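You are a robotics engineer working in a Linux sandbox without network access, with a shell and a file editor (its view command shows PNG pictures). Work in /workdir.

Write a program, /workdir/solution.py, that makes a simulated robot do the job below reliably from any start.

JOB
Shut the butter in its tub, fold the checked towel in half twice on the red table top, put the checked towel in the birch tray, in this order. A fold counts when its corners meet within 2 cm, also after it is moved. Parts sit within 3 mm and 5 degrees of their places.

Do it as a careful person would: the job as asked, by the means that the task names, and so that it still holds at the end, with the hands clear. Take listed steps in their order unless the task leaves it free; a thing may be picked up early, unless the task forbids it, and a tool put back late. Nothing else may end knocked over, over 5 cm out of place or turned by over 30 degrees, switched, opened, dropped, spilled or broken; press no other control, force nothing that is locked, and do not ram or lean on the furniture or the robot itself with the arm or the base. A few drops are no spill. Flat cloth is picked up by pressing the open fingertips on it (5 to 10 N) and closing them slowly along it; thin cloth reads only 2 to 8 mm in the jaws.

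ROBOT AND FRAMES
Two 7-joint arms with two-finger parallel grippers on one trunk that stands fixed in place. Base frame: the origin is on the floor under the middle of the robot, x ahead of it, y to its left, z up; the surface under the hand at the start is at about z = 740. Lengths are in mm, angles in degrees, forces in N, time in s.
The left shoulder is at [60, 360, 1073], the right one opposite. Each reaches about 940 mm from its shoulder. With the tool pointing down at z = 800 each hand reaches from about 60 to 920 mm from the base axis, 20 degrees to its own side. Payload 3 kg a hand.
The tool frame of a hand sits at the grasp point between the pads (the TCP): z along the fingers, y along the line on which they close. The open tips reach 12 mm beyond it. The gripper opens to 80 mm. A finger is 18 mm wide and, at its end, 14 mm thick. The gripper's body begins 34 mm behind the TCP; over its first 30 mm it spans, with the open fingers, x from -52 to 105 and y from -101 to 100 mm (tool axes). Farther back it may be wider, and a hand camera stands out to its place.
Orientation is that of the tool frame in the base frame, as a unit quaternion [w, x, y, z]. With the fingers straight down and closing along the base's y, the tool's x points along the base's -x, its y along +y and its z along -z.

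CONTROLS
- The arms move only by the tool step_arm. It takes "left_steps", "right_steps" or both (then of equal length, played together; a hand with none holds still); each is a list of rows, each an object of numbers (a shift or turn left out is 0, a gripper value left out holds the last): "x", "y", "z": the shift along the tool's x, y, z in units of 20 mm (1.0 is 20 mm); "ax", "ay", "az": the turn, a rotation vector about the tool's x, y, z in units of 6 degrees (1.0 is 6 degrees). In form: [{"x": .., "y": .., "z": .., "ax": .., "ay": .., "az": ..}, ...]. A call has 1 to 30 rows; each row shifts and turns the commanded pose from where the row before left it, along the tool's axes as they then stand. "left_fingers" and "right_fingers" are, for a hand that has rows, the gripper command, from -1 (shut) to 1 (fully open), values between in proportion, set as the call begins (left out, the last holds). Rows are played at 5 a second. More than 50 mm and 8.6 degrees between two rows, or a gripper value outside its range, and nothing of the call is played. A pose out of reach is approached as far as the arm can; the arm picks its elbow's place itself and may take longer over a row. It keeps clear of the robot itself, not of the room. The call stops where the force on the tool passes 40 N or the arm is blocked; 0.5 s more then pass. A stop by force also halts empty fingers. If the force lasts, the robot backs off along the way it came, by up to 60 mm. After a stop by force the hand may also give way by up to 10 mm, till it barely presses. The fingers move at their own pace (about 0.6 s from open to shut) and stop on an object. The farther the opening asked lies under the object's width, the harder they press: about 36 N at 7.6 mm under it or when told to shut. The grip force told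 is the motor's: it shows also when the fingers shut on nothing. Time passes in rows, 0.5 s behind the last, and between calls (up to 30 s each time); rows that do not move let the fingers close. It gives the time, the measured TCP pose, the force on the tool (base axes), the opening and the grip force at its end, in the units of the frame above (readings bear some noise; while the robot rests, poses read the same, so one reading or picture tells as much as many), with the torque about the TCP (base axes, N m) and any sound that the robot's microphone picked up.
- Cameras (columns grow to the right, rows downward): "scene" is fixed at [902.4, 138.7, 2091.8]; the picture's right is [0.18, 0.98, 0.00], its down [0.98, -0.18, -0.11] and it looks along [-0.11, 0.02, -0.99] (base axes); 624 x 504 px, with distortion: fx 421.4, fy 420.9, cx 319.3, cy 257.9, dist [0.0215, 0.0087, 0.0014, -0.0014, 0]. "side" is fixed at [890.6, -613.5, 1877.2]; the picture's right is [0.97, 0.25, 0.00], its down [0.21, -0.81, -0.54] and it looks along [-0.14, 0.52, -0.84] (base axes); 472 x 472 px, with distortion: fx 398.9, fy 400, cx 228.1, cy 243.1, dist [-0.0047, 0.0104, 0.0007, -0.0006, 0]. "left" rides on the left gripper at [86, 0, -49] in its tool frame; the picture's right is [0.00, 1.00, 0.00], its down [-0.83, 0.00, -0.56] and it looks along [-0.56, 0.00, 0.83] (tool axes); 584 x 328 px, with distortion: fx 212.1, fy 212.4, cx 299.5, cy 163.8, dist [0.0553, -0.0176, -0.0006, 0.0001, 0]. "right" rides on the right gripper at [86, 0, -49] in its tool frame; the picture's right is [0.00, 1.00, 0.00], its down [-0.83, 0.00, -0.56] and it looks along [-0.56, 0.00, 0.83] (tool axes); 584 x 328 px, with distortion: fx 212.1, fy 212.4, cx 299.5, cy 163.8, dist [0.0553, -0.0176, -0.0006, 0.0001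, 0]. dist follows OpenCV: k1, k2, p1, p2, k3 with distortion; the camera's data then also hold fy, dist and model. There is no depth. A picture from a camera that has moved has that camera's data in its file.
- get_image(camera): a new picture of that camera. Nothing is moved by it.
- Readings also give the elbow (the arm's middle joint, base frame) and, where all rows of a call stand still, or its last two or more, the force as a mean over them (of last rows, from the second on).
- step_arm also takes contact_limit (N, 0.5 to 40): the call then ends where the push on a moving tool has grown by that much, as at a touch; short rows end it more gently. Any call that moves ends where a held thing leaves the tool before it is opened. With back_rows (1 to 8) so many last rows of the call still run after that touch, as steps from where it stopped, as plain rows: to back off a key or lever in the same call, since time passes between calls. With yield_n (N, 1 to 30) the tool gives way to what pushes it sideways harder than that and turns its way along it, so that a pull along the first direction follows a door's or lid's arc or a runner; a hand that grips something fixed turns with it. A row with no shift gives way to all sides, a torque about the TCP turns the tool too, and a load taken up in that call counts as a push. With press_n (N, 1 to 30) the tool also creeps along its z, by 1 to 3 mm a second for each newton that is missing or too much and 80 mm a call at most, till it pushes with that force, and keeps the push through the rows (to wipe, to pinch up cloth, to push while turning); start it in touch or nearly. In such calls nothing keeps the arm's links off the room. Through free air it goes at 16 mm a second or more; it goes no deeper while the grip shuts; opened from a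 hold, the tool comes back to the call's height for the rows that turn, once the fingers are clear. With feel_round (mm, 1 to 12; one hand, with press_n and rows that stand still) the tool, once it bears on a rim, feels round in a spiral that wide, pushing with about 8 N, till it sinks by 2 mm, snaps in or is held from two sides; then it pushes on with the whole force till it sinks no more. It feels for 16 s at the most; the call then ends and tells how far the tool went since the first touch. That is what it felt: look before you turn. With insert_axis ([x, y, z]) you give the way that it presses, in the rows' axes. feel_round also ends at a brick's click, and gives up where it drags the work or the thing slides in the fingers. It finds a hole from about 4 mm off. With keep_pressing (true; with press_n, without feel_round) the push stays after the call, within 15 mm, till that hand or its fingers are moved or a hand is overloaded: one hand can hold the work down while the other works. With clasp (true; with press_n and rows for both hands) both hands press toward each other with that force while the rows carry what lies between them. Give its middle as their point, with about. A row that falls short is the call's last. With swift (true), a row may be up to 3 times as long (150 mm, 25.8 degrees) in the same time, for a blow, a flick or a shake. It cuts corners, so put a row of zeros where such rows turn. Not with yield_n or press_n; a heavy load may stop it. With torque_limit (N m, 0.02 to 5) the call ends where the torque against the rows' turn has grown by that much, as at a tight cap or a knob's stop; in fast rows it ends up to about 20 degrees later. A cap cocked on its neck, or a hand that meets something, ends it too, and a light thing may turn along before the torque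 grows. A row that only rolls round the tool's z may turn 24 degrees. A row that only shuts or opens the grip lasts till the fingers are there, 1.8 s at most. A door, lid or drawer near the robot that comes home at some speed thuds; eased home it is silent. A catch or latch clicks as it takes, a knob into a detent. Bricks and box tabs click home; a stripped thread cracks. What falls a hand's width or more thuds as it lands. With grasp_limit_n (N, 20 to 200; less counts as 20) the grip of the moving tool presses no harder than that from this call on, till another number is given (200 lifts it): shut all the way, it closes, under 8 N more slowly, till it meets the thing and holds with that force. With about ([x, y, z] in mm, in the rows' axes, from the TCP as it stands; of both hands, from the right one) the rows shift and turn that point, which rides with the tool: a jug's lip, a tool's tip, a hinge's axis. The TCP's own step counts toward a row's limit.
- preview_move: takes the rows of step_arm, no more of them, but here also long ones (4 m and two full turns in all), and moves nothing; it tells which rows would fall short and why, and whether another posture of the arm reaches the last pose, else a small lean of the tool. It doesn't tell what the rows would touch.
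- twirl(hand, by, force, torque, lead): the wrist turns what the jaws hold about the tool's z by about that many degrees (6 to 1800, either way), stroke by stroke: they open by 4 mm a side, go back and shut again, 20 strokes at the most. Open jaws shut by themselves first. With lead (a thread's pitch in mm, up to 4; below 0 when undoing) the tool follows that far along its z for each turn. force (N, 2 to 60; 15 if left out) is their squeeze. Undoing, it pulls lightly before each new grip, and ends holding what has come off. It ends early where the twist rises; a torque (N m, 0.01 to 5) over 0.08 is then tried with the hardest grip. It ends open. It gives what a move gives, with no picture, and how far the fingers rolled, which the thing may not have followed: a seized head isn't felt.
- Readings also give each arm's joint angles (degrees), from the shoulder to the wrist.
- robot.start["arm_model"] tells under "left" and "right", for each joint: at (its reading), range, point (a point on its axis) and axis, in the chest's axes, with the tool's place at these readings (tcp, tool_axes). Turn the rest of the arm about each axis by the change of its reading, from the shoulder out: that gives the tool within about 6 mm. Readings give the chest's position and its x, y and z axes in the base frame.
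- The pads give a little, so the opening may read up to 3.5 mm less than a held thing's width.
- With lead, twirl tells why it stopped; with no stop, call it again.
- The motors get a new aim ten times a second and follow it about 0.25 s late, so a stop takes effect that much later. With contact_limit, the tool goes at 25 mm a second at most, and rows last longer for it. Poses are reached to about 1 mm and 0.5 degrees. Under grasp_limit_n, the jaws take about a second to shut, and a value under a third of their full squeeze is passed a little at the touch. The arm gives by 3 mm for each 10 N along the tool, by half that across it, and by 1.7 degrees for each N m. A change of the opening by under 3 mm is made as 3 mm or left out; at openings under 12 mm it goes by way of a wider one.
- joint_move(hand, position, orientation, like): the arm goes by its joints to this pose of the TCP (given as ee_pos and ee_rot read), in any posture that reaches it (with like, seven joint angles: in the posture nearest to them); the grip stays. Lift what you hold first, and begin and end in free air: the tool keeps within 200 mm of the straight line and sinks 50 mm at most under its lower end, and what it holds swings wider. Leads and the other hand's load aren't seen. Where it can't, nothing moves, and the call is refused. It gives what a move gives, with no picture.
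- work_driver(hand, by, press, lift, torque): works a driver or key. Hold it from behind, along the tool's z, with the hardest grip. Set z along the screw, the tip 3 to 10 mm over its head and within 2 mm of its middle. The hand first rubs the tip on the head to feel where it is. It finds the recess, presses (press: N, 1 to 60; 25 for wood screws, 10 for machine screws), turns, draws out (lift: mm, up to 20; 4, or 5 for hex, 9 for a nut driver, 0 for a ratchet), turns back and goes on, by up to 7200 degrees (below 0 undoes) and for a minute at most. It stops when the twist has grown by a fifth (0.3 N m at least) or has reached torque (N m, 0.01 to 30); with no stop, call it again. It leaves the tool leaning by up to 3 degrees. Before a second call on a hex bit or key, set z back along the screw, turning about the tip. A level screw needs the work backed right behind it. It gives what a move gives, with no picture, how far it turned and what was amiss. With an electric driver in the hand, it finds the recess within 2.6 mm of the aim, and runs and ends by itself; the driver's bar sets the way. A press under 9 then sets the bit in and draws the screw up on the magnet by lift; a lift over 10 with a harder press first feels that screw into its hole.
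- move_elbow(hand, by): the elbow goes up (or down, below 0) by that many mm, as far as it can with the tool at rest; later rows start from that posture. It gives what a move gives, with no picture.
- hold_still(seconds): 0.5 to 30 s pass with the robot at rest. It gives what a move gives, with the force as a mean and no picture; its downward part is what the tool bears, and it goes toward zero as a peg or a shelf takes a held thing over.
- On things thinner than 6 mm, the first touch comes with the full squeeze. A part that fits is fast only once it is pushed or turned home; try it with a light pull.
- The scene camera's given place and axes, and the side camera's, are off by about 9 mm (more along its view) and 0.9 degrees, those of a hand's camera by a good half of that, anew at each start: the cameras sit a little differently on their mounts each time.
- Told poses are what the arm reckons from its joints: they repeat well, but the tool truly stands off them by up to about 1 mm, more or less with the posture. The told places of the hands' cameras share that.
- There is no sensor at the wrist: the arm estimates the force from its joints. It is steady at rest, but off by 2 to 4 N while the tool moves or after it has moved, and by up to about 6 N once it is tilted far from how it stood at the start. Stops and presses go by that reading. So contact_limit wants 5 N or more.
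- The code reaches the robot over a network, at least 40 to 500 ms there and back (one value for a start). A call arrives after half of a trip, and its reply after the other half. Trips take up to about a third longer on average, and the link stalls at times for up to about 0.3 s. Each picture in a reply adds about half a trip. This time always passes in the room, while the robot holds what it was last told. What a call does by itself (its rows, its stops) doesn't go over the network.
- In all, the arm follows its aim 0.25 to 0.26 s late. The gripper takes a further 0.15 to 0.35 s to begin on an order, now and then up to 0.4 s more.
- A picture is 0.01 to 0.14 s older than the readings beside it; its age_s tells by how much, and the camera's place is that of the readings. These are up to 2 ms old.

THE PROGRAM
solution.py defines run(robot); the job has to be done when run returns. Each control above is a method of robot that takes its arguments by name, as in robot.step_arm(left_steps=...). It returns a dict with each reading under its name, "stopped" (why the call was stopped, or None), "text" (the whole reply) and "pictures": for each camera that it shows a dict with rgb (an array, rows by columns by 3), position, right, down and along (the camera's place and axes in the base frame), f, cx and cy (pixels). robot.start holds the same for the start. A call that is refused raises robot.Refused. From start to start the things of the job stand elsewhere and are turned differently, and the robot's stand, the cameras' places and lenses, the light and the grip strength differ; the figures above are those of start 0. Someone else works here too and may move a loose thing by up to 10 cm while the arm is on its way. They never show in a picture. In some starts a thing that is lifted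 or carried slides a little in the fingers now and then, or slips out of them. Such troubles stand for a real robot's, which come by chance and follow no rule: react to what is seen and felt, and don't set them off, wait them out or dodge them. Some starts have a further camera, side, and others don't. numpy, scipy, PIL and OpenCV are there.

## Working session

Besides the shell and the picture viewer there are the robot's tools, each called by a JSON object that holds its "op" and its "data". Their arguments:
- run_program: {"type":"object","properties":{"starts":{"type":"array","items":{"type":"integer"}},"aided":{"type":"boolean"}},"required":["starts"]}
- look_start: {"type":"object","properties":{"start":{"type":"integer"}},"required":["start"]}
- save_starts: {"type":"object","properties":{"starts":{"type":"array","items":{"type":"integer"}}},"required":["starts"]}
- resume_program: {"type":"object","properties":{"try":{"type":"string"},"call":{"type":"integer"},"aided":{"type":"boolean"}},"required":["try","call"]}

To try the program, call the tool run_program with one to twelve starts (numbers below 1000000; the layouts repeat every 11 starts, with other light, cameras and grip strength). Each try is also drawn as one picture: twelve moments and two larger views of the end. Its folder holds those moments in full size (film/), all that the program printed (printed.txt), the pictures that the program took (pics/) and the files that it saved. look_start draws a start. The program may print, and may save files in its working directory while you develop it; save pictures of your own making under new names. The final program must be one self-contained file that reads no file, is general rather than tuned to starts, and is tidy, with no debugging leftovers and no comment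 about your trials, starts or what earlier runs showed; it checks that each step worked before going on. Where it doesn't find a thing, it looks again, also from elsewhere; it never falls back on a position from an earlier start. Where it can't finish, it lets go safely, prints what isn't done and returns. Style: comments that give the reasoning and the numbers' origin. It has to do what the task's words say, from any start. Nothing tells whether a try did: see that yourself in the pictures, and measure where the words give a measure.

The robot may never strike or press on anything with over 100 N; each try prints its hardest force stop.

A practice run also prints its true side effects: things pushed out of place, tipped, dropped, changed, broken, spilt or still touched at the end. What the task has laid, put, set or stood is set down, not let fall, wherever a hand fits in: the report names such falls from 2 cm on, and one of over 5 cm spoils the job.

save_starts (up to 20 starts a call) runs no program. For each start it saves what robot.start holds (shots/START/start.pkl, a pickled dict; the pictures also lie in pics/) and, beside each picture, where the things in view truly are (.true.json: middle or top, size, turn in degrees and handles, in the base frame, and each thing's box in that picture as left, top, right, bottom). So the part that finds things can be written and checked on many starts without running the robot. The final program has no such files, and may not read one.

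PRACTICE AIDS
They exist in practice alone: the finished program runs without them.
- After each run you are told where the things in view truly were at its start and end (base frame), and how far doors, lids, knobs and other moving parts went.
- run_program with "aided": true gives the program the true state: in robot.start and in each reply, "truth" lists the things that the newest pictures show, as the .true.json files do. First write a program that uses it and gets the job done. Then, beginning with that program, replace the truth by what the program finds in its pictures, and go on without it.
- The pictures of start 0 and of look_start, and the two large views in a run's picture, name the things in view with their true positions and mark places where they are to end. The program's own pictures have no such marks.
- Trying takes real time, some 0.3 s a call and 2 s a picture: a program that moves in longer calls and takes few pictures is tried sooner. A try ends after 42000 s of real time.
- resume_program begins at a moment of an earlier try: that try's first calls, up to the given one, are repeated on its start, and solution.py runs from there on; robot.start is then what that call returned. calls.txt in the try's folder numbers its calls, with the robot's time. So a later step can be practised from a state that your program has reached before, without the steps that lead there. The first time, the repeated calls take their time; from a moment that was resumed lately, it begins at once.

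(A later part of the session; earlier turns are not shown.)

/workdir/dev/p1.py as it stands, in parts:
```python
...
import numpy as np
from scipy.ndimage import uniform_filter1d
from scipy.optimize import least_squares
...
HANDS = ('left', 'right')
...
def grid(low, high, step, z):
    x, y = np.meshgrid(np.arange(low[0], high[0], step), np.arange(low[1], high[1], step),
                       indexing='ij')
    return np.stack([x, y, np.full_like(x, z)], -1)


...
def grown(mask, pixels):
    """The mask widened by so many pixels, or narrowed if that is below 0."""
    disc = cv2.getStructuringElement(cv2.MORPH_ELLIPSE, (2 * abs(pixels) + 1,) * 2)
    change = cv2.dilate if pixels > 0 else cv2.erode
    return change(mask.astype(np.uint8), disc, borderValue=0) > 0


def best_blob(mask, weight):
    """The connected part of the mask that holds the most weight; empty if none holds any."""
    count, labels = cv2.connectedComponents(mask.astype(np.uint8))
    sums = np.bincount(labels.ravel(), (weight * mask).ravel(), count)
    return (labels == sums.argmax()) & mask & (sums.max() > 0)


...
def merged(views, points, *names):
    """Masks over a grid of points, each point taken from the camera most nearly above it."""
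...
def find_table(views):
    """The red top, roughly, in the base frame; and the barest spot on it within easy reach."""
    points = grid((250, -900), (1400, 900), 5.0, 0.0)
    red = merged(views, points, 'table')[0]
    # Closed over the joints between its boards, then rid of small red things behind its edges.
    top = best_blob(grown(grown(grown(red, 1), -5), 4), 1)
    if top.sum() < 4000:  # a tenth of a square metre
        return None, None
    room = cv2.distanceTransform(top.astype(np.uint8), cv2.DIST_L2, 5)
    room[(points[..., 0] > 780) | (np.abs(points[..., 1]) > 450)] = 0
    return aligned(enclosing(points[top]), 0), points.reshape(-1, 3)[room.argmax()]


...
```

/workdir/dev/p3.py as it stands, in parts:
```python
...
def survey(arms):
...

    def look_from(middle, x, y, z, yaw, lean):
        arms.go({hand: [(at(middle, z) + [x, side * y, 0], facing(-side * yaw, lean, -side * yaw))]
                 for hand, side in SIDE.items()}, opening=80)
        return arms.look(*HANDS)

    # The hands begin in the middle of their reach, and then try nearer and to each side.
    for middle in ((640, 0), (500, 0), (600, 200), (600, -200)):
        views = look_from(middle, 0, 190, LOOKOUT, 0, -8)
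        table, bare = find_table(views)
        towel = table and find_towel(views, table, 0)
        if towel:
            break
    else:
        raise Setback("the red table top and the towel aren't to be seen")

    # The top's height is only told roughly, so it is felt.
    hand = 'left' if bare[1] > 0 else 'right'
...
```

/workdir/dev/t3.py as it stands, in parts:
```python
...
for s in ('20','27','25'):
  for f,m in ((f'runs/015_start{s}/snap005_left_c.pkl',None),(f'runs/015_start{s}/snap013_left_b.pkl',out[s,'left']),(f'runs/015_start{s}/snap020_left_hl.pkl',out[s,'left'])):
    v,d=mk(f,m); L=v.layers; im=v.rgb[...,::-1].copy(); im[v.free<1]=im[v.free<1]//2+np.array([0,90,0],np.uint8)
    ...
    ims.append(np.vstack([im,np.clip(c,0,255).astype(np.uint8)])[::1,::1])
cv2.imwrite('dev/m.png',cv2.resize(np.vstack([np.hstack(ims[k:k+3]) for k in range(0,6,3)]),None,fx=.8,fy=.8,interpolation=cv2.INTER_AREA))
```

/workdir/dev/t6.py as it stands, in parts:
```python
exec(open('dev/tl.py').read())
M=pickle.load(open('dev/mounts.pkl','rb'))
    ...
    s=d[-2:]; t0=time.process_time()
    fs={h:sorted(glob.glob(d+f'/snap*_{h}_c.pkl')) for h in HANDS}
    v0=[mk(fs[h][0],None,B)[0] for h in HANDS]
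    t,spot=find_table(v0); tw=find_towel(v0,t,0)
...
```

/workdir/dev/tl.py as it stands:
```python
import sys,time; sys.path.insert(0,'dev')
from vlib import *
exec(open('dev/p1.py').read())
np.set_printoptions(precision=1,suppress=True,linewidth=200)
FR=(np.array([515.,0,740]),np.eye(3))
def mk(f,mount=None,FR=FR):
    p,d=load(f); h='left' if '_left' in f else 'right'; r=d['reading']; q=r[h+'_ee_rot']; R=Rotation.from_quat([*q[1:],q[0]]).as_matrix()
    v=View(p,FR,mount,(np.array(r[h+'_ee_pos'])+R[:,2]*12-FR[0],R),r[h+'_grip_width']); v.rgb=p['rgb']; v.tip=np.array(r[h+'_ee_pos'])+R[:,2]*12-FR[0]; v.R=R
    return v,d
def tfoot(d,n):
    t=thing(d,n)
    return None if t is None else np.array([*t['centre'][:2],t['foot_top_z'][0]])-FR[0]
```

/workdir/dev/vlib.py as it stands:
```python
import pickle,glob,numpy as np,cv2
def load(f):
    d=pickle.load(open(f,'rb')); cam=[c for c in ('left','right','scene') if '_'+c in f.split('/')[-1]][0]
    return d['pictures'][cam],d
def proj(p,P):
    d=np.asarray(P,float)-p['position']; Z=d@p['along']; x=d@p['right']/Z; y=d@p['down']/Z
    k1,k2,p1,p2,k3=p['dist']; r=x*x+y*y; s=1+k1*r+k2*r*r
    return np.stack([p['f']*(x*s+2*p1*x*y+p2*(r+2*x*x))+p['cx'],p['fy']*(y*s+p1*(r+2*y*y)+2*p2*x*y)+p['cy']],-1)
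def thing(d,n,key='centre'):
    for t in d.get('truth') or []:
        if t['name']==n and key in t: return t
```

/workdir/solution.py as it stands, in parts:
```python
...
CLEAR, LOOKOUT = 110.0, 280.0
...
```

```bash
    def in_hand(self, shape, depth):
        """Where a thing's foot is from the fingertips, if it is about where it should be."""
        tip = self.arms.tip(self.hand)
        foot = tip - UP * depth
        thing = find_round(self.arms.look(self.hand), shape, foot[:2] - 12, foot[:2] + 12,
                           [foot[2]], 2 if shape is BUTTER else 3)
        return thing.foot - tip if thing and thing.score > shape.sure else None

    def tub_below(self, body):
        """The tub, seen past the held thing: (radius, lowest and highest z from the tips)."""
        radius, *heights = body
        tip = self.arms.tip(self.hand)
        views = self.arms.look(self.hand)
        views[0].hide(np.array([tip + at(radius * toward(angle), z)
                                for angle in range(0, 360, 15) for z in heights]))
        tub = find_round(views, TUB, tip[:2] - 160, tip[:2] + 160)
        return tub if tub and tub.score > TUB.sure else None

    # -- handling

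    def find_tub(self):
        """Find the open tub, and bring it nearer if the fingers would have to lean to reach it."""
        for _ in range(3):
            self.tub = (self.tub and self.inspect(TUB, self.tub.foot, 2)) or self.locate(TUB, [0], 2)
            lean, heading = self.arms.lean_for(self.hand, self.tub.foot)
            if lean < MOST_LEAN:
                return
            # The shut fingers begin 15 mm clear of the wall, and stay over any butter inside.
            pull_nearer(self.arms, self.hand, self.tub.foot[:2] - 15 * toward(heading),
                        TUB_FLOOR + BUTTER_HEIGHT + 4, lean * REACH_PER_DEGREE + 20)
            self.tub = self.tub._replace(foot=at(self.arms.tip(self.hand), 0) + [22, 0, 0])
        raise Setback('the tub stands out of reach')

    def grip_axes(self, thing):
        """Fingers that lean as they must at the tub, and keep clear of it here."""
        lean, heading = self.arms.lean_for(self.hand, self.tub.foot)
        lean = max(lean, self.arms.lean_for(self.hand, thing.foot)[0])
        yaw = heading
        if 45 < apart(thing.foot, self.tub.foot) < 120:
            yaw = wrap(bearing(self.tub.foot - thing.foot), 180)
        return facing(yaw, lean, heading)

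    def reach_round(self, shape, thing, depth, axes, opening):
        """Bring the open fingers down round a thing, and see that it is still there."""
        arms, place = self.arms, thing.foot + depth * thing.axis
        arms.settle(self.hand, (place + UP * 50, axes), opening=opening)
        if arms.lower(self.hand, place, axes):
            raise Setback(f'the fingers met something on their way down to the {shape.name}')
        offset = self.in_hand(shape, depth)
        if offset is None or apart(offset, -depth * thing.axis) > 4:
            raise Setback(f"the {shape.name} isn't between the fingers")

    def take(self, name, is_held, release):
        """Note what the hand now holds, and how to put it back where it was."""
        arms, hand = self.arms, self.hand
        place, axes = arms.pose(hand)

        def put_back():
            arms.rise([hand], place[2] + TUB_HEIGHT)
            arms.settle(hand, (at(place, arms.tip(hand)[2]), axes))
            arms.check_load()
            arms.lower(hand, place, axes)
            release()

        arms.load = Load(name, is_held, put_back)

    def bring_over_tub(self, z, axes, body, slip):
        """Carry the held thing over the tub, following the tub if that has been moved."""
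        arms, hand = self.arms, self.hand
        for _ in range(4):
            if arms.lean_for(hand, self.tub.foot)[0] > slope(-axes[:, 2]) + 3:
                raise Setback('the tub now stands too far off for this grip')
            arms.settle(hand, (at(self.tub.foot, z), axes), step=25)
            arms.check_load()
            tub = self.tub_below(body)
            if tub is None:
                raise Setback("the tub isn't where it was")
            # Seen past the held thing it measures less well, so a small difference is no move.
            if apart(tub.foot, self.tub.foot) < 3:
                place = at(self.tub.foot - slip(), z)
                arms.settle(hand, (place, axes))
                return place
            self.tub = tub
        raise Setback("the tub doesn't stay in its place")

    # -- the butter

    def close_on_butter(self):
        """Close in steps of 0.3 mm up to the first touch: a squeeze of 7 mm breaks the pat.

        The jaws make no step under 3 mm, so each one is taken from 6 mm wider.
        """
        arms, hand = self.arms, self.hand
        for opening in np.arange(BUTTER_WIDTH - 0.2, BUTTER_WIDTH - 9, -0.3):
            arms.stay([hand], 1, opening + 6)
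            arms.stay([hand], 3, opening)
            if arms.squeeze(hand) >= 1.5:
                return
        raise Setback('the fingers found no butter')

    def holds_butter(self):
        """The grip is too light to tell by force, so the pat's side is looked for below the tips."""
        tip, axes = self.arms.pose(self.hand)
        side = tip + grid((15, -8), (21, 9), 4, 0) @ axes.T - UP * 6
        free, butter = self.arms.look(self.hand)[0].sample(side, 'butter')
        return np.mean(free * butter) > 0.5

    def release_butter(self):
        """Open by 2 mm a side only, as the tub's wall is just 4 mm behind the fingers."""
        self.arms.load = None
        self.arms.stay([self.hand], 3, self.arms.opening(self.hand) + 4)
        self.arms.rise([self.hand], CLEAR, step=12)

    def in_tub(self, butter):
        return butter and apart(butter.foot, self.tub.foot) < 24 and butter.foot[2] < TUB_FLOOR + 8

    def put_butter_in_tub(self):
        arms = self.arms
        self.find_tub()
        butter = self.locate(BUTTER, [6], 3)
        if self.in_tub(butter):
            return
        # Only the top 13 mm are taken, as the fingers grow too thick for the tub farther back.
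        depth = BUTTER_HEIGHT - 13
        axes = self.grip_axes(butter)
        self.reach_round(BUTTER, butter, depth, axes, BUTTER_WIDTH + 18)
        self.close_on_butter()
        self.take('butter', self.holds_butter, self.release_butter)

        z = TUB_HEIGHT + 10 + depth
        arms.rise([self.hand], z, step=15)
        arms.check_load()
        place = self.bring_over_tub(z, axes, (25, -depth - 3, 14), lambda: 0)
        # It is let go 1.5 mm over the floor, because a push from above breaks it too.
        if arms.lower(self.hand, at(place, TUB_FLOOR + 1.5 + depth), axes):
            if arms.tip(self.hand)[2] > TUB_FLOOR + 12 + depth:
                raise Setback('the butter met something on its way into the tub')
        self.release_butter()
        self.find_tub()
        if not self.in_tub(self.inspect(BUTTER, at(self.tub.foot, TUB_FLOOR), 3)):
            raise Setback("the butter isn't in the tub")

    # -- the lid

    def holds_lid(self):
        return abs(self.arms.opening(self.hand) - KNOB_WIDTH) < 6

    def release_lid(self):
        self.arms.load = None
        self.arms.stay([self.hand], 2, LID_OPENING)

    def press_lid(self, lid):
        """Press the lid home on both sides of its knob. True if it then lies at its seat's height.

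        Caught on the rim with one side it would read 3.5 mm more, with both 7 mm.
        """
        arms, hand = self.arms, self.hand
        arms.settle(hand, arms.reaching(hand, lid.foot + UP * (LID_DISC + 50)), opening=LID_OPENING)
        if arms.lower(hand, lid.foot + UP * (LID_DISC + 6), arms.pose(hand)[1]):
            return False
        if self.in_hand(HELD_LID, LID_DISC + 6) is None:
            raise Setback("the lid isn't under the fingers")
        arms.stay([hand], 8, press_n=15)
        height = arms.tip(hand)[2] - FELT_TOP - LID_DISC
        arms.rise([hand], CLEAR + 40)
        return abs(height - LID_SEAT) < 2.2

    def is_shut(self, lid):
        return abs(lid.foot[2] - LID_SEAT) < 6 and slope(lid.axis) < 7 and self.press_lid(lid)

    def find_lid(self, near=None):
        return ((near is not None and self.inspect(LID, near, 5))
                or self.locate(LID, [0, 25, LID_SEAT + 2], 5))

    def shut_tub(self):
        arms, hand = self.arms, self.hand
        lid = self.find_lid()
        if self.is_shut(lid):
            return
        if lid.foot[2] < 35 and (self.tub is None or
                                 arms.lean_for(hand, self.tub.foot)[0] >= MOST_LEAN):
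            self.find_tub()
        # The knob is taken down to 6 mm over the disc, and square to the lid if that lies askew.
        depth = LID_DISC + 6
        level = self.grip_axes(lid)
        lid = lid if slope(lid.axis) > 4 else lid._replace(axis=UP)
        self.reach_round(HELD_LID, lid, depth, swing(tilt_of(lid.axis)) @ level, LID_OPENING)
        arms.stay([hand], 4, 0)
        if not self.holds_lid():
            raise Setback("the fingers missed the lid's knob")
        self.take('lid', self.holds_lid, self.release_lid)

        z = TUB_HEIGHT + 14 + depth
        arms.rise([hand], z, step=15)
        arms.move(hand, (at(arms.tip(hand), z), level))
        place = self.bring_over_tub(z, level, (50, 4 - depth, 17 - depth),
                                    lambda: self.lid_slip(depth))
        if not arms.lower(hand, at(place, LID_SEAT + depth - 4), level):
            if not self.bears_on_tub(depth):
                raise Setback('the lid found no tub under it')
        arms.stay([hand], 5, press_n=12)
        self.release_lid()
        if not self.is_shut(self.find_lid(at(self.tub.foot, LID_SEAT))):
            raise Setback("the lid doesn't sit on the tub")

    def bears_on_tub(self, depth):
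        return self.arms.tip(self.hand)[2] > LID_SEAT + depth - 2

    def lid_slip(self, depth):
        """How far the lid has slid in the fingers; under 2 mm that can't be told from noise."""
        offset = self.in_hand(HELD_LID, depth)
        if offset is None:
            raise Setback('the lid has shifted in the fingers')
        return offset if apart(offset, (0, 0)) > 2 else 0
EOF
cat > dev/p4.py <<'EOF'


# ---------------------------------------------------------------------------- the towel

class Laundry:
    """Folds the towel twice and lays it in the tray, with the hand on the tray's side.

    The towel is kept as a rectangle whose angle stays with the cloth as that is turned.
    """

    def __init__(self, arms, table):
        self.arms, self.table = arms, table
        self.towel = self.tray = self.flat = None
        self.layers = 1

    # -- looking

    def find_tray(self):
        for view in overviews(self.arms):
            self.tray = find_tray([view], self.table)
            if self.tray:
                self.carrier = hand_for(self.tray.centre)
                self.helper = hand_for(-self.tray.centre)
                return
        raise Setback("the birch tray isn't to be seen")

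    def measure(self, views, guess, size, reach=15):
        return fit_rect(views, guess, size, 2.5 * self.layers, 'cloth', ['table', 'wood'], reach)

    def find_towel(self):
        """Measure the towel from both of its ends; where it hangs over, its size is known."""
        arms, towel = self.arms, self.towel
        arms.rise(HANDS, CLEAR)
        for x, y, yaw in ((0, 0, 90), (-60, 0, 45), (-60, 120, 0), (-60, -120, 0)):
            centre = towel.centre if towel else self.table.centre
            middle = np.clip(centre, (130, -200), (250, 200)) + [x, y]
            spread = max(np.ptp(corners(towel)[:, 1]) / 2 - 30, 150) if towel else 200
            arms.go({hand: [(at(middle, LOOKOUT) + [0, side * spread, 0], facing(-side * yaw))]
                     for hand, side in SIDE.items()}, opening=80)
            views = arms.look(*HANDS)
            rough = find_towel(views, self.table, towel.angle if towel else 0)
            if rough:
                found, self.stray = self.measure(views, rough, (towel or rough).size)
                if found:
                    self.towel = found
                    return found
        raise Setback("the towel isn't to be seen")

    # -- sliding

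    def slide(self, hands, spots, yaws, opening, centre, rotation):
        """Press on the towel and slide it till it has this centre and has turned by so much."""
        arms, towel = self.arms, self.towel

        def poses(share, z):
            middle = towel.centre + share * (centre - towel.centre)
            return {hand: (at(middle, z) + turn('z', share * rotation) @ at(spot - towel.centre, 0),
                           facing(yaw + share * rotation))
                    for hand, spot, yaw in zip(hands, spots, yaws)}

        def ways(*stages):
            return {hand: [poses(*stage)[hand] for stage in stages] for hand in hands}

        if len(hands) == 1:
            park(arms, *set(HANDS) - set(hands))
        arms.go(ways((0, CLEAR), (0, 10)), opening)
        # 8 N holds the cloth under the fingers while it slips on the top.
        arms.stay(hands, 4, press_n=8)
        z = np.mean([arms.tip(hand)[2] for hand in hands])
        arms.go(ways((0.5, z), (1, z)), step=18, turning=7.6, press_n=8)
        arms.rise(hands, CLEAR)
        self.towel = Rect(centre, towel.angle + rotation, towel.size)

    def draw(self, edge):
        """Draw the open towel by its near side to this x, which also pulls out its ridges."""
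        towel = self.towel
        spots = [towel.centre + [50 - towel.size[0] / 2, SIDE[hand] * towel.size[1] / 3]
                 @ rect_axes(towel) for hand in HANDS]
        centre = np.array([edge + towel.size[0] / 2, towel.centre[1]])
        self.slide(HANDS, spots, [towel.angle - 90, towel.angle + 90], 10, centre, -towel.angle)

    def shove(self, hand, centre, rotation, yaw):
        """Slide the folded towel by its middle, the open fingers ending at this yaw."""
        self.slide([hand], [self.towel.centre], [yaw - rotation], 80, centre, rotation)

    # -- folding

    def grip_edge(self, ways, hands):
        """Slide the open jaws over the strip that stands off the table, and shut them."""
        arms = self.arms
        z = 1 + self.layers
        arms.go(ways([(-55, 60), (-55, z)]), opening=76)
        arms.go(ways([(GRIP_X, z)]), step=20)
        arms.stay(hands, 3, 0)

        def is_held():
            return all(0.7 < arms.opening(hand) < 12 for hand in hands)

        if not is_held():
            arms.stay(hands, 3, 76)
            arms.go(ways([(-55, z), (-55, 60)]))
            raise Setback("the fingers missed the towel's edge")
        arms.load = Load('towel', is_held, lambda: self.drop_towel(hands))

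    def drop_towel(self, hands):
        arms = self.arms
        arms.load = None
        arms.go({hand: [(at(arms.tip(hand), 30), arms.pose(hand)[1])] for hand in hands})
        arms.stay(hands, 3, 70)

    def fold(self):
        """Take the near side at both ends and lay it on the far one."""
        arms, towel = self.arms, aligned(self.towel, 0)
        length, width = towel.size
        # Close together the wrists are splayed, to keep the grippers' bodies apart.
        spread = max(width / 2 - 30, 55)
        roll = 12 if spread < 100 else 0
        middle, skew = towel.centre[1] - np.radians(towel.angle) * length / 2, towel.angle

        def ways(points, spread=spread):
            """Points are (x, z), and may go on with lean, y of the middle, and turn."""
            poses = {hand: [] for hand in HANDS}
            for point in points:
                x, z, lean, y, angle = point + (FLAT_LEAN, middle, skew)[len(point) - 2:]
                for hand, side in SIDE.items():
                    poses[hand].append(([x, y, z] + turn('z', angle) @ [0, side * spread, 0],
                                        turn('z', angle) @ facing(-90 * side, lean, 0, -roll * side)))
            return poses

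        arms.go(ways([(-50, 80)], max(spread, 170)), opening=76)
        self.grip_edge(ways, HANDS)
        bite = length / 2 - towel.centre[0] + GRIP_X  # the cloth behind the fingertips

        # The lift first drags the towel nearer, which stretches it and brings its far side into
        # reach. Hanging from 62 % of the fold's height it takes the line of a chain, whose pull
        # (the drag of the lying part) is the weight of about 100 mm of cloth.
        far = min(length / 2 + 80, 275)
        crease, height = far - length / 2, length / 2 - bite
        z = 0.62 * height
        x = far - (length - bite) + np.sqrt(z * z + 200 * z) - 100 * np.arccosh(1 + z / 100)
        arms.go(ways([(GRIP_X - 15, 20, 65), (x, z, 45), ((x + crease) / 2, 0.9 * height, 20),
                      (crease, height, 0)]), step=25)
        arms.check_load()

        # The lying half has moved, so its far side is measured again from the top of the arc.
        part = np.array([0.3 * length, width])
        guess = Rect(np.array([far - part[0] / 2, middle]), 0.0, part)
        lying, _ = self.measure(arms.look(*HANDS), guess, part, 30)
        if lying is None:
            raise Setback("the towel's far side isn't to be seen")
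        x, y = lying.centre + (lying.size[0] / 2 - bite) * toward(lying.angle)

        # The hands come down at 45 degrees, so that the top layer neither drags nor bunches, and
        # let go 12 mm up, as the bite hangs bent round the finger. It flops 3 mm forward.
        z, lean = 13 + self.layers, -8
        turning = x + 5 - z
        arms.go(ways([((crease + turning) / 2, (height + z) / 2, lean,
                       0.2 * middle + 0.8 * y, 0.8 * lying.angle),
                      (min(turning, x - 9), z + 3, lean, y, lying.angle),
                      (x - 3, z, lean, y, lying.angle)]), step=18)
        arms.check_load()
        arms.load = None
        arms.stay(HANDS, 3, 70)
        arms.go(ways([(x + 5, 45, lean, y, lying.angle), (x - 10, 130, 0, y, lying.angle)]), step=25)
        self.layers *= 2
        size = np.array([length / 2, width])
        folded = Rect(np.array([x + bite - size[0] / 2, y]), lying.angle, size)
        self.towel = aligned(folded, self.towel.angle)

    def check_fold(self, size):
        """Layers that miss each other by 20 mm widen the outline by half of that, or all of it."""
        excess = self.find_towel().size - size
        if np.abs(excess).max() > 20 or self.stray > 12:
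            raise Failed(f'the fold came out {np.abs(excess).max():.0f} mm off')
        self.towel = self.towel._replace(size=size)

    def fold_once(self):
        if self.tray is None:
            self.find_tray()
        if self.layers == 1:
            self.find_towel()
            if self.flat is None:
                # Drawn up to the edge it lies smooth and all in view, and is measured.
                self.draw(12)
                self.flat = self.find_towel().size
            for attempt in range(5):
                self.towel = self.towel._replace(size=self.flat)
                miss = self.towel.centre[0] - self.flat[0] / 2 + OVERHANG
                if abs(miss) < 3 + attempt and abs(self.towel.angle) < 0.8 + 0.2 * attempt:
                    break
                self.draw(-OVERHANG)
                self.find_towel()
            else:
                raise Setback("the towel won't lie along the table's edge")
            self.fold()
        self.check_fold(self.flat / [2, 1])

    def fold_again(self):
        # The strip is turned end on, its open side away from the tray.
        angle = -90 * SIDE[self.carrier]
        if self.layers == 2:
            for attempt in range(6):
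                towel = self.towel if attempt == 0 and abs(self.towel.angle) < 30 else self.find_towel()
                self.towel = towel._replace(size=self.flat / [2, 1])
                centre = np.array([self.flat[1] / 2 - OVERHANG, 0])
                rotation = angle - towel.angle
                if abs(rotation) < 2 + attempt / 2 and abs(towel.centre[0] - centre[0]) < 4 + attempt:
                    break
                self.shove(self.carrier, centre, rotation, angle)
            else:
                raise Setback("the towel won't lie end on to the table's edge")
            self.fold()
        self.check_fold(self.flat / 2)

    # -- into the tray

    def corner_grip(self):
        """Where the packet is taken, and the heading in which it then hangs from the fingers.

        At the corner where all four layers end, the jaws pin them together; taken anywhere else
        they would part as it hangs. The grip is 26 and 30 mm in from the two open sides.
        """
        towel, side = self.towel, SIDE[self.carrier]
        open_side, open_end = toward(towel.angle), toward(towel.angle + 90 * side)
        grip = towel.centre + (towel.size[0] / 2 - 26) * open_side + (towel.size[1] / 2 - 30) * open_end
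        return grip, bearing(-open_end) - side * SLANT

    def bring_corner_to_edge(self):
        side = SIDE[self.carrier]
        for attempt in range(6):
            self.towel = self.towel._replace(size=self.flat / 2)
            grip, heading = self.corner_grip()
            rotation = -wrap(heading)
            offset = (turn('z', rotation) @ at(self.towel.centre - grip, 0))[:2]
            if abs(rotation) > 20:
                # A wide turn is made clear of the edge, in the middle of the wrist's range.
                self.shove(self.helper, np.array([160, 20 * side]), rotation,
                           45 * side + rotation / 2)
            elif abs(rotation) > 3 + attempt or abs(grip[0] - GRIP_X) > 3 + attempt / 2:
                self.shove(self.helper, np.array([GRIP_X + offset[0], self.towel.centre[1]]),
                           rotation, 90 * side)
            else:
                return
            self.find_towel()
        raise Setback("the towel's corner won't come to the table's edge")

    def lay_in_tray(self):
        """Lift the packet by its corner, set its low end in the tray, and draw it down flat."""
        arms, hand, side = self.arms, self.carrier, SIDE[self.carrier]
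        grip, heading = self.corner_grip()
        offset = turn('z', -heading) @ at(self.towel.centre - grip, 0)
        hang = ((corners(self.towel) - grip) @ toward(heading)).max()

        def ways(points):
            return {hand: [(np.array([x, grip[1], z]), facing(-90 * side, *(lean or [FLAT_LEAN])))
                           for x, z, *lean in points]}

        park(arms, self.helper)
        arms.go(ways([(-50, 80)]), opening=76)
        self.grip_edge(ways, [hand])
        arms.go(ways([(GRIP_X, 30, 55), (14, 90, 25), (hang - 94, hang - 50, 8),
                      (hang - 54, hang + 45, 8)]), step=20)

        for _ in range(3):
            tray = aligned(self.tray, 0)
            if (tray.size[0] > tray.size[1]) != (self.flat[1] > self.flat[0]):
                tray = aligned(tray, tray.angle + 90 * side)
            heading = tray.angle - side * SLANT
            end = at(tray.centre, TRAY_FLOOR) - turn('z', heading) @ offset + LANDING * [1, -side, 0]
            first = np.clip(arms.lean_for(hand, end[:2] + (hang + 20) * toward(heading))[0] + 4, 8, 40)

            def over(along, z, lean):
                return (end + at(along * toward(heading), z), facing(heading - 90 * side, lean, heading))

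            arms.move(hand, over(hang + 20, hang + 45, first), step=30, turning=6)
            arms.check_load()
            seen = find_tray(arms.look(hand), self.table)
            if seen is None or apart(seen.centre, self.tray.centre) < 10:
                break
            self.tray = seen

        # It is dragged by 20 mm as it goes down, which keeps it from rucking, and let go with the
        # fingers clear of the rim.
        arms.move(hand, over(hang + 20, hang + 6, first), over(hang - 26, hang - 12, first), step=12)
        arms.move(hand, over(55, 90, 35), over(17, 53, 35), over(13, 45, 35), step=16)
        arms.load = None
        arms.stay([hand], 3, 50)
        arms.move(hand, over(-9, 80, 35), over(0, 150, 0), step=20)
        self.towel = Rect(tray.centre, tray.angle - 90 * -side + 180, self.flat / 2)

    def room_in_tray(self):
        """The least gap between the packet and the tray's walls; below 0 if it lies over one."""
        arms, hand = self.arms, self.carrier
        views = []
        for yaw, shift in ((0, [-100, 0]), (-90 * SIDE[hand], [-20, 50 * SIDE[hand]])):
            arms.move(hand, arms.reaching(hand, at(self.tray.centre + shift, LOOKOUT), yaw), opening=80)
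            views += arms.look(hand)
        self.tray = find_tray(views, self.table) or self.tray
        rough = find_towel(views, self.table, self.towel.angle)
        towel = rough and self.measure(views, rough, self.flat / 2)[0]
        if towel is None:
            raise Setback("the towel isn't to be seen")
        self.towel = towel
        return margin(self.tray, corners(towel)).min() - TRAY_WALL

    def put_in_tray(self):
        arms = self.arms
        self.find_tray()
        if margin(self.tray, self.towel.centre) < 0:
            self.find_towel()
            self.bring_corner_to_edge()
            self.lay_in_tray()
        if self.room_in_tray() < -8:
            raise Setback('the towel lies over the rim of the tray')


# ---------------------------------------------------------------------------- the job

def let_go(arms):
    """Set down whatever is still held, and lift the hands clear."""
    try:
        arms.check_load()
        if arms.load:
            arms.load.put_back()
    except Setback as trouble:
        print(f'While setting down: {trouble}.')
    arms.load = None
    for hand in HANDS:
        # Opening by a little frees the fingers without their striking the tub's wall.
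        if arms.squeeze(hand) > 1:
            arms.stay([hand], 3, arms.opening(hand) + 12)
    arms.rise(HANDS, CLEAR + 40, step=15)


def persist(arms, step):
    """Do a step, from a new look each time that it goes wrong."""
    for _ in range(TRIES):
        try:
            return step()
        except (Setback, arms.robot.Refused) as trouble:
            print(f'Setback: {trouble}.')
            let_go(arms)
    raise Failed(f'it went wrong {TRIES} times')


def run(robot):
    arms = Arms(robot)
    undone = ['put the butter in the tub', 'shut the tub', 'fold the towel once',
              'fold it again', 'put it in the tray']
    try:
        table = persist(arms, lambda: survey(arms))
        dairy, laundry = Dairy(arms, table), Laundry(arms, table)
        for step in (dairy.put_butter_in_tub, dairy.shut_tub,
                     laundry.fold_once, laundry.fold_again, laundry.put_in_tray):
            persist(arms, step)
            print(f'Done: {undone.pop(0)}.')
        park(arms, *HANDS)
    except (Failed, Setback, robot.Refused) as trouble:
        print(f'Stopped, because {trouble}.')
    if undone:
        print(f"Not done: {'; '.join(undone)}.")
EOF
python3 - <<'EOF'
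s=open('/workdir/dev/p1.py').read()
s=s.replace("""DOWN = np.diag""","""REACH, REACH_PER_DEGREE = 785.0, 3.6         # upright, from the shoulder; more for each degree of lean
FELT_TOP = 1.0                              # the fingertips' z as read when they press on the top
DOWN = np.diag""")
s=s.replace("Shape = namedtuple('Shape', 'name colour face circles')","Shape = namedtuple('Shape', 'name colour sure face circles')")
s=s.replace("Shape('tub', 'wood', (44","Shape('tub', 'wood', 0.3, (44").replace("Shape('lid', 'wood', (36","Shape('lid', 'wood', 0.45, (36").replace("Shape('butter', 'butter', (13, 36), [","Shape('butter', 'butter', 0.2, (13, 36),\n               [")
s=s.replace("LID._replace(face=None,","LID._replace(sure=0.3, face=None,")
s=s.replace("""LID_DISC, LID_HEIGHT, LID_PLUG, KNOB_WIDTH = 15.0, 38.0, 7.0, 27.0
""","""LID_DISC, LID_SEAT, KNOB_WIDTH = 15.0, 53.0, 27.0
""").replace("TUB_RADIUS, TUB_HEIGHT, TUB_FLOOR = 47.0, 60.0, 12.0","TUB_HEIGHT, TUB_FLOOR = 60.0, 12.0")
s=s.replace("""Round = namedtuple(""","""# How the work is done.
CLEAR, LOOKOUT = 110.0, 280.0
MOST_LEAN = 8.0
LID_OPENING = 52.0
OVERHANG, GRIP_X, FLAT_LEAN = 30.0, -6.0, 70.0
SLANT = 30.0
LANDING = np.array([3.0, 7.0, 0.0])
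TRIES = 6

Load = namedtuple('Load', 'name is_held put_back')
Round = namedtuple(""")
s=s.replace("""def fit_round(""","""def match(view, shape, thing):
    return edge_score([view], shape, np.r_[thing.foot, tilt_of(thing.axis)][None], 1.0, 60)[0]


def fit_round(""")
s=s.replace("""        raise Setback("the red table top isn't to be seen")
""","""        return None, None
""")
open('/workdir/dev/p1.py','w').write(s)
EOF
cat > dev/dbg.py <<'EOF'


# ======== debug tail
import builtins as _b, pickle as _pk, time as _t, traceback as _tb
np.set_printoptions(precision=1, suppress=True, linewidth=200)
_lf = open('log.txt', 'w')
_S = dict(n=0, pic=0, t=0, truth=[], arms=None)
def _log(*a): _b.print(f"[{_S['n']} {_S['t']:.0f}s]", *a, file=_lf, flush=True)
def print(*a):
    _log('PRINT', *a)
    if not str(a[0]).startswith('Done'): _b.print(*a)
class _Robot:
    def __init__(s, r): s._r = r; s.start = r.start; s.Refused = r.Refused
    def __getattr__(s, name):
        def f(**kw):
            r = getattr(s._r, name)(**kw); _S['n'] += 1
            if r.get('truth'): _S['truth'] = r['truth']
            _S['t'] = r.get('time_s', _S['t']) or _S['t']
            if name == 'get_image':
                a = _S['arms']; h = kw['camera']
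                _pk.dump(dict(picture=r['pictures'][h], frame=a.frame, mount=a.mounts[h], pose=a.pose(h), opening=a.opening(h), truth=r.get('truth')), open(f"v{_S['n']:03d}_{h}.pkl", 'wb'))
            elif r.get('stopped'): _log('STOP', r['stopped'][:50], [(h, _S['arms'].tip(h)) for h in HANDS if h + '_steps' in kw])
            return r
        return f
def _tr(name, key='centre'):
    for t in _S['truth']:
        if t['name'] == name and key in t: return t
def _loc(p):
    o, ax = _S['arms'].frame; p = np.array(p, float)
    return (p - o[:p.shape[-1]]) @ ax[:p.shape[-1], :p.shape[-1]]
_N = dict(tub='butter tub', lid='butter tub lid', butter='fluted butter pat')
def _foot(n):
    t = _tr(_N[n])
    return None if t is None else _loc([*t['centre'][:2], t['foot_top_z'][0]])
def _rnd(n, r):
    f = _foot(n)
    if r is None: return f'{n} None true {f}'
    return f"{n} {r.foot} sc {r.score:.2f} tilt {slope(r.axis):.1f} " + ('' if f is None else f"err {r.foot - f} ttilt {_tr(_N[n])['tilt']}")
def _tw():
    t = _tr('checked towel')
    if not t: return ''
    c = _loc(t['own_corners']); D = lambda i, j: int(np.linalg.norm(c[i] - c[j]))
    return f"true {c.round().astype(int).tolist()} d01,32 {D(0,1)} {D(3,2)} d03,12 {D(0,3)} {D(1,2)}"
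def _rc(r): return 'None' if r is None else f'{r.centre} {r.angle:.1f} {r.size}'
def _hook(cls, name, text):
    f = getattr(cls, name, None)
    if f is None: return
    def g(s, *a, **k):
        r = f(s, *a, **k)
        try: _log(name, text(s, r, *a))
        except Exception as e: _log(name, 'logerr', repr(e))
        return r
    setattr(cls, name, g)
_hook(Dairy, 'inspect', lambda s, r, sh, *a: _rnd(sh.name, r))
_hook(Dairy, 'tub_below', lambda s, r, *a: _rnd('tub', r))
_hook(Dairy, 'in_hand', lambda s, r, sh, *a: f"{sh.name} {r} true {None if _foot(sh.name) is None else (_foot(sh.name) - s.arms.tip(s.hand), _tr(_N[sh.name])['tilt'])}")
_hook(Dairy, 'close_on_butter', lambda s, r: f'{s.arms.opening(s.hand)} {s.arms.squeeze(s.hand)}')
_hook(Dairy, 'holds_butter', lambda s, r: f"{r} g {s.arms.squeeze(s.hand)} true {None if _foot('butter') is None else _foot('butter') - s.arms.tip(s.hand)}")
_hook(Dairy, 'press_lid', lambda s, r, *a: f'{r}')
_hook(Laundry, 'find_towel', lambda s, r, *a: f'{_rc(r)} stray {s.stray:.1f} {_tw()}')
_hook(Laundry, 'measure', lambda s, r, *a: f'{_rc(r[0])} {r[1]:.1f}' + (' ' + _tw() if len(a) > 3 else ''))
_hook(Laundry, 'grip_edge', lambda s, r, w, hands: f'{[s.arms.opening(h) for h in hands]}')
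_hook(Laundry, 'room_in_tray', lambda s, r: f"{r:.1f} towel {_rc(s.towel)} tray {_rc(s.tray)} rel {(s.towel.centre - s.tray.centre) @ rect_axes(s.tray).T} {_tw()}")
_st = Arms.stay
def _stay(s, hands, rows, opening=None, **o):
    _st(s, hands, rows, opening, **o)
    if 'press_n' in o: _log('press', o['press_n'], [(s.tip(h), s.reading[h + '_ft_force'][2]) for h in hands])
Arms.stay = _stay
_ft = find_tray
def find_tray(*a):
    r = _ft(*a); t = _tr('birch tray', 'top')
    _log('tray', _rc(r), '' if not (t and r) else f"err {r.centre - _loc(t['top'][:2])}")
    return r
_sv = survey
def survey(arms):
    r = _sv(arms); _log('survey', arms.frame[0], round(bearing(arms.frame[1][:, 0]), 2), _rc(r), arms.mounts)
    return r
_ai = Arms.__init__
def _init(s, *a): _ai(s, *a); _S['arms'] = s
Arms.__init__ = _init
_run = run
def run(robot):
    try: _run(_Robot(robot))
    except Exception: _log(_tb.format_exc()); raise
EOF
cat > dev/edge_test.py <<'EOF'
_sv2 = survey
def survey(arms):
    r = _sv2(arms)
    park(arms,*HANDS)
    arms.move('right',(np.array([-30.,-200,60]),DOWN),(np.array([-30.,-200,-10]),DOWN),opening=0)
    arms.move('right',(np.array([10.,-200,-10]),DOWN),contact_limit=8,step=2)
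    _log('EDGE',arms.reading['right_ee_pos'],arms.reading['right_ft_force'])
    arms.move('right',(np.array([-30.,-200,-10]),DOWN),(np.array([-30.,-200,120]),DOWN))
    return r
EOF
cat dev/p[1-4].py dev/dbg.py dev/edge_test.py > solution.py; python3 -c "
import ast;ast.parse(open('solution.py').read())"; python3 -m pyflakes solution.py 2>&1 | head
```

```text
table near 510.8 [820.  -54.4] -0.06 [ 618.4 1006.4] 1.8
table near 511.2 [819.6 -55.2] 0.21 [ 616.9 1007.8] 2.4
table near 508.6 [819.1 -54.2] -0.37 [ 620.9 1010.5] 1.8
table near 510.6 [820.2 -53.5] 0.24 [ 619.3 1006.3] 1.7
table near 894.2 [1011.   -54.7] 0.32 [ 233.6 1010.7] 3.5
python3.13: No module named pyflakesTraceback (most recent call last):
  File "/workdir/dev/t6.py", line 12, in <module>
    v2=[vs[0],vs[5]]; g=find_towel(v2,t2,0); r,st=fit_rect(v2,g,g.size,2,'cloth',['table','wood'])
                                                                ^^^^^^
AttributeError: 'NoneType' object has no attribute 'size'
```

```bash
cd /workdir; python3 - <<'EOF'
s=open('dev/p1.py').read()
s=s.replace("""    # Closed over the joints between its boards, then rid of small red things behind its edges.
    top = best_blob(grown(grown(grown(red, 1), -5), 4), 1)
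""","""    # Closed over the joints between its boards and over what lies on it, then rid of the small
    # red things that show behind its edges.
    top = best_blob(grown(grown(binary_fill_holes(grown(red, 3)), -12), 9), 1)
""").replace("import uniform_filter1d","import binary_fill_holes, uniform_filter1d").replace("room = cv2.distanceTransform(top.astype(np.uint8), cv2.DIST_L2, 5)","room = cv2.distanceTransform((top & grown(red, 1)).astype(np.uint8), cv2.DIST_L2, 5)")
open('dev/p1.py','w').write(s)
EOF
python3 dev/t6.py | grep "table near" | cut -c1-200; cat dev/p[1-4].py dev/dbg.py dev/edge_test.py > solution.py
```

```text
12 rough [665.2 -60. ] -0.7 [ 321.5 1011.9] [ 580. -450.] towel [721.5  -4.6] [199.8 459.7] | table near 510.8 [820.  -54.4] -0.06 [ 618.4 1006.4] 1.8
20 rough [807.5 -57.5] 0.0 [595. 995.] [ 585. -255.] towel [783.   -4.5] [324. 453.] | table near 511.2 [819.6 -55.2] 0.21 [ 616.9 1007.8] 2.4
21 rough [820. -50.] 0.0 [620. 990.] [570. 245.] towel [780.  -8.] [312. 456.] | table near 508.6 [819.1 -54.2] -0.37 [ 620.9 1010.5] 1.8
22 rough [824.8 -47.9] 0.8 [629.8 998.2] [ 585. -280.] towel [781.9  -5.3] [318. 456.] | table near 510.6 [820.2 -53.5] 0.24 [ 619.2 1006.4] 1.8
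24 rough [654.4  84.9] -0.7 [286.5 702.6] [ 565. -195.] towel [707.8  -8.6] [168. 453.] | table near 510.2 [819.  -55.2] 0.13 [ 617.5 1010.7] 2.2
25 rough [667.5 -15. ] 0.0 [325. 920.] [ 570. -240.] towel [722.5  -8.5] [201. 453.] | table near 509.8 [817.9 -54.8] -0.05 [ 616.2 1007.5] 1.8
26 rough [665.   62.5] 0.0 [320. 755.] [570. 255.] towel [718.  -10.5] [198. 459.] | table near 511.0 [820.2 -54.8] 0.21 [ 618.3 1009.4] 1.5
27 rough [670.  95.] 0.0 [330. 750.] [575. 280.] towel [725.5   0.5] [207. 471.] | table near 510.8 [819.  -55.7] 0.27 [ 616.5 1010.5] 1.8
28 rough [676.7  91.8] -1.3 [327.9 709.6] [ 570. -170.] towel [730.5  -7.1] [205.5 463.5] | table near 510.2 [818.3 -54.4] -0.27 [ 616.2 1007.8] 1.5
29 rough [657.5  67.5] 0.0 [295. 765.] [580. 385.] towel [711.   -1.5] [174. 459.] | table near 510.1 [819.5 -55.8] 0.39 [ 618.7 1009.1] 2.2
30 rough [817.5  95. ] 0.0 [615. 700.] [ 565. -185.] towel [778.   -5.7] [307.6 457.4] | table near 510.2 [818.6 -54.3] 0.06 [ 616.8 1004.9] 1.5
34 rough [672.5 -57.5] 0.0 [ 325. 1005.] [ 585. -450.] towel [727.5  -6.5] [201. 453.] | table near 510.3 [820.1 -56.7] 0.13 [ 619.5 1009.2] 1.9
```

```bash
cd /workdir; python3 - <<'EOF'
s=open('dev/p1.py').read()
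a=s.index("    # Closed over the joints between its boards"); b=s.index("    if top.sum() < 4000")
s=s[:a]+"""    # Small red things that show behind its edges are dropped. The joints between its boards, the
    # towel and the fingers cut it into pieces, so all pieces within 120 mm of each other count.
    solid = grown(grown(red, -6), 6)
    top = best_blob(grown(solid, 12), solid) & solid
"""+s[b:]
s=s.replace("import binary_fill_holes, uniform_filter1d","import uniform_filter1d").replace("(top & grown(red, 1)).astype","top.astype")
open('dev/p1.py','w').write(s)
EOF
python3 dev/t6.py | grep "table near" | cut -c1-200; cat dev/p[1-4].py dev/dbg.py dev/edge_test.py > solution.py
```

```text
12 rough [812.5 -60. ] 0.0 [ 615. 1010.] [ 580. -450.] towel [777.2  -4.7] [310.1 461.2] | table near 510.8 [820.  -54.4] -0.06 [ 618.4 1006.4] 1.8
20 rough [830.2 -51.3] 1.3 [637.4 996.5] [ 585. -265.] towel [780.8  -4.9] [319.4 459.6] | table near 511.0 [819.4  15.9] 0.21 [ 616.9 1150. ] 2.5
21 rough [820. -50.] 0.0 [620. 990.] [570. 250.] towel [780.  -8.] [312. 456.] | table near 508.6 [819.1 -54.2] -0.37 [ 620.9 1010.5] 1.8
22 rough [825.  -52.5] 0.0 [630. 995.] [ 585. -285.] towel [781.5  -5.5] [315. 459.] | table near 510.6 [820.2 -53.5] 0.24 [ 619.2 1006.3] 1.8
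24 rough [812.5  32.5] 0.0 [ 605. 1115.] [ 565. -200.] towel [777.   -7.5] [306. 453.] | table near 510.1 [818.8  21.9] 0.12 [ 617.5 1165. ] 2.2
25 rough [817.5 -55. ] 0.0 [ 625. 1000.] [560.  20.] towel [779.5  -9. ] [315. 450.] | table near 509.8 [817.9 -54.8] -0.05 [ 616.2 1007.6] 1.8
26 rough [817.7 -60. ] 0.7 [ 623.8 1004.4] [570. 260.] towel [775.3 -10.8] [309.1 462.8] | table near 511.0 [820.2 -54.8] 0.21 [ 618.3 1009.4] 1.5
27 rough [816.  -34.7] -1.5 [641.1 996.9] [570. 280.] towel [782.6   0.2] [324. 471.] | table near 510.8 [819.  -55.7] 0.27 [ 616.5 1010.5] 1.8
28 rough [825.  -57.5] 0.0 [ 630. 1005.] [ 570. -180.] towel [785.1  -7.3] [315.6 464.1] | table near 510.2 [818.3 -54.4] -0.26 [ 616.2 1007.7] 1.5
29 rough [817.5 -52.5] 0.0 [ 615. 1005.] [575. 385.] towel [778.5  -1.5] [309. 459.] | table near 510.1 [819.5 -55.8] 0.39 [ 618.8 1009.1] 2.2
30 rough [806.9 -38.2] -1.7 [618.4 958.3] [ 565. -200.] towel [778.9  -6.1] [309. 453.] | table near 510.2 [818.6 -54.3] 0.06 [ 616.8 1004.9] 1.5
34 rough [822.5 -57.5] 0.0 [ 625. 1005.] [ 585. -450.] towel [784.5  -6.5] [315. 453.] | table near 510.3 [820.1 -56.7] 0.13 [ 619.5 1009.2] 1.9
```

```bash
cd /workdir; sed -i 's/top = best_blob(grown(solid, 12), solid) & solid/top = best_blob(grown(solid, 7), solid) \& solid/; s/all pieces within 120 mm/all pieces within 70 mm/' dev/p1.py; python3 dev/t6.py | grep "table near" | cut -c1-200; cat dev/p[1-4].py dev/dbg.py dev/edge_test.py > solution.py
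```

```text
12 rough [812.5 -60. ] 0.0 [ 615. 1010.] [ 580. -450.] towel [777.2  -4.7] [310.1 461.2] | table near 510.8 [820.  -54.4] -0.06 [ 618.4 1006.4] 1.8
20 rough [830.2 -51.3] 1.3 [637.4 996.5] [ 585. -265.] towel [780.8  -4.9] [319.4 459.6] | table near 511.2 [819.6 -55.2] 0.21 [ 616.9 1007.8] 2.4
21 rough [820. -50.] 0.0 [620. 990.] [570. 250.] towel [780.  -8.] [312. 456.] | table near 508.6 [819.1 -54.2] -0.37 [ 620.9 1010.5] 1.8
22 rough [825.  -52.5] 0.0 [630. 995.] [ 585. -285.] towel [781.5  -5.5] [315. 459.] | table near 510.6 [820.2 -53.5] 0.24 [ 619.2 1006.3] 1.8Traceback (most recent call last):
  File "/workdir/dev/t6.py", line 8, in <module>
    t,spot=find_table(v0); tw=find_towel(v0,t,0)
                              ~~~~~~~~~~^^^^^^^^
  File "<string>", line 508, in find_towel
  File "<string>", line 502, in table_grid
  File "<string>", line 136, in corners
AttributeError: 'NoneType' object has no attribute 'centre'
```

```bash
cd /workdir; sed -i 's/v0=\[mk(fs\[h\]\[0\],None,B)\[0\] for h in HANDS\]/v0=[mk(fs[h][k],None,B)[0] for h in HANDS for k in (0,4)]/' dev/t6.py;  python3 dev/t6.py | grep "table near" | cut -c1-200
python3 - <<'EOF'
s=open('dev/p3.py').read()
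s=s.replace("""        views = look_from(middle, 0, 190, LOOKOUT, 0, -8)
""","""        views = (look_from(middle, 0, 190, LOOKOUT, 0, -8)
                 + look_from(middle, 20, 200, LOOKOUT, 60, 0))
""")
open('dev/p3.py','w').write(s)
EOF
cat dev/p[1-4].py dev/dbg.py dev/edge_test.py > solution.py
```

```text
12 rough [812.5 -60. ] 0.0 [ 615. 1010.] [ 580. -450.] towel [777.2  -4.7] [310.1 461.2] | table near 510.8 [820.  -54.4] -0.06 [ 618.4 1006.4] 1.8
20 rough [830.  -27.5] 0.0 [ 640. 1055.] [ 585. -265.] towel [784.5  -4.5] [327. 453.] | table near 511.2 [819.6 -55.2] 0.21 [ 616.9 1007.8] 2.4
21 rough [820. -50.] 0.0 [620. 990.] [570. 250.] towel [780.  -8.] [312. 456.] | table near 508.6 [819.1 -54.2] -0.37 [ 620.9 1010.5] 1.8
22 rough [826.1 -49.6] 0.7 [631.2 996.1] [ 585. -285.] towel [782.1  -5.4] [315. 456.] | table near 510.6 [820.2 -53.5] 0.24 [ 619.2 1006.3] 1.8Traceback (most recent call last):
  File "/workdir/dev/t6.py", line 8, in <module>
    t,spot=find_table(v0); tw=find_towel(v0,t,0)
                              ~~~~~~~~~~^^^^^^^^
  File "<string>", line 508, in find_towel
  File "<string>", line 502, in table_grid
  File "<string>", line 136, in corners
AttributeError: 'NoneType' object has no attribute 'centre'
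```

```bash
cd /workdir; cat > dev/t5.py <<'EOF'
exec(open('dev/tl.py').read())
B=(np.array([0,0,740.]),np.eye(3))
ims=[]
for s in ('24','20','30'):
    d='runs/015_start'+s
    fs={h:sorted(glob.glob(d+f'/snap*_{h}_c.pkl')) for h in HANDS}
    v0=[mk(fs[h][k],None,B)[0] for h in HANDS for k in (0,4)]
    P=grid((250,-900),(1400,900),5.,0.); red=merged(v0,P,'table')[0]; solid=grown(grown(red,-6),6)
    ims.append(np.hstack([cv2.resize((red*100+solid*155).astype(np.uint8)[::-1,::-1],None,fx=1.426,fy=1.426,interpolation=0)[:328,:,None].repeat(3,2),v0[0].rgb[...,::-1]]))
cv2.imwrite('dev/m.png',np.vstack(ims))
EOF
python3 dev/t5.py
```

```text
(no output)
```

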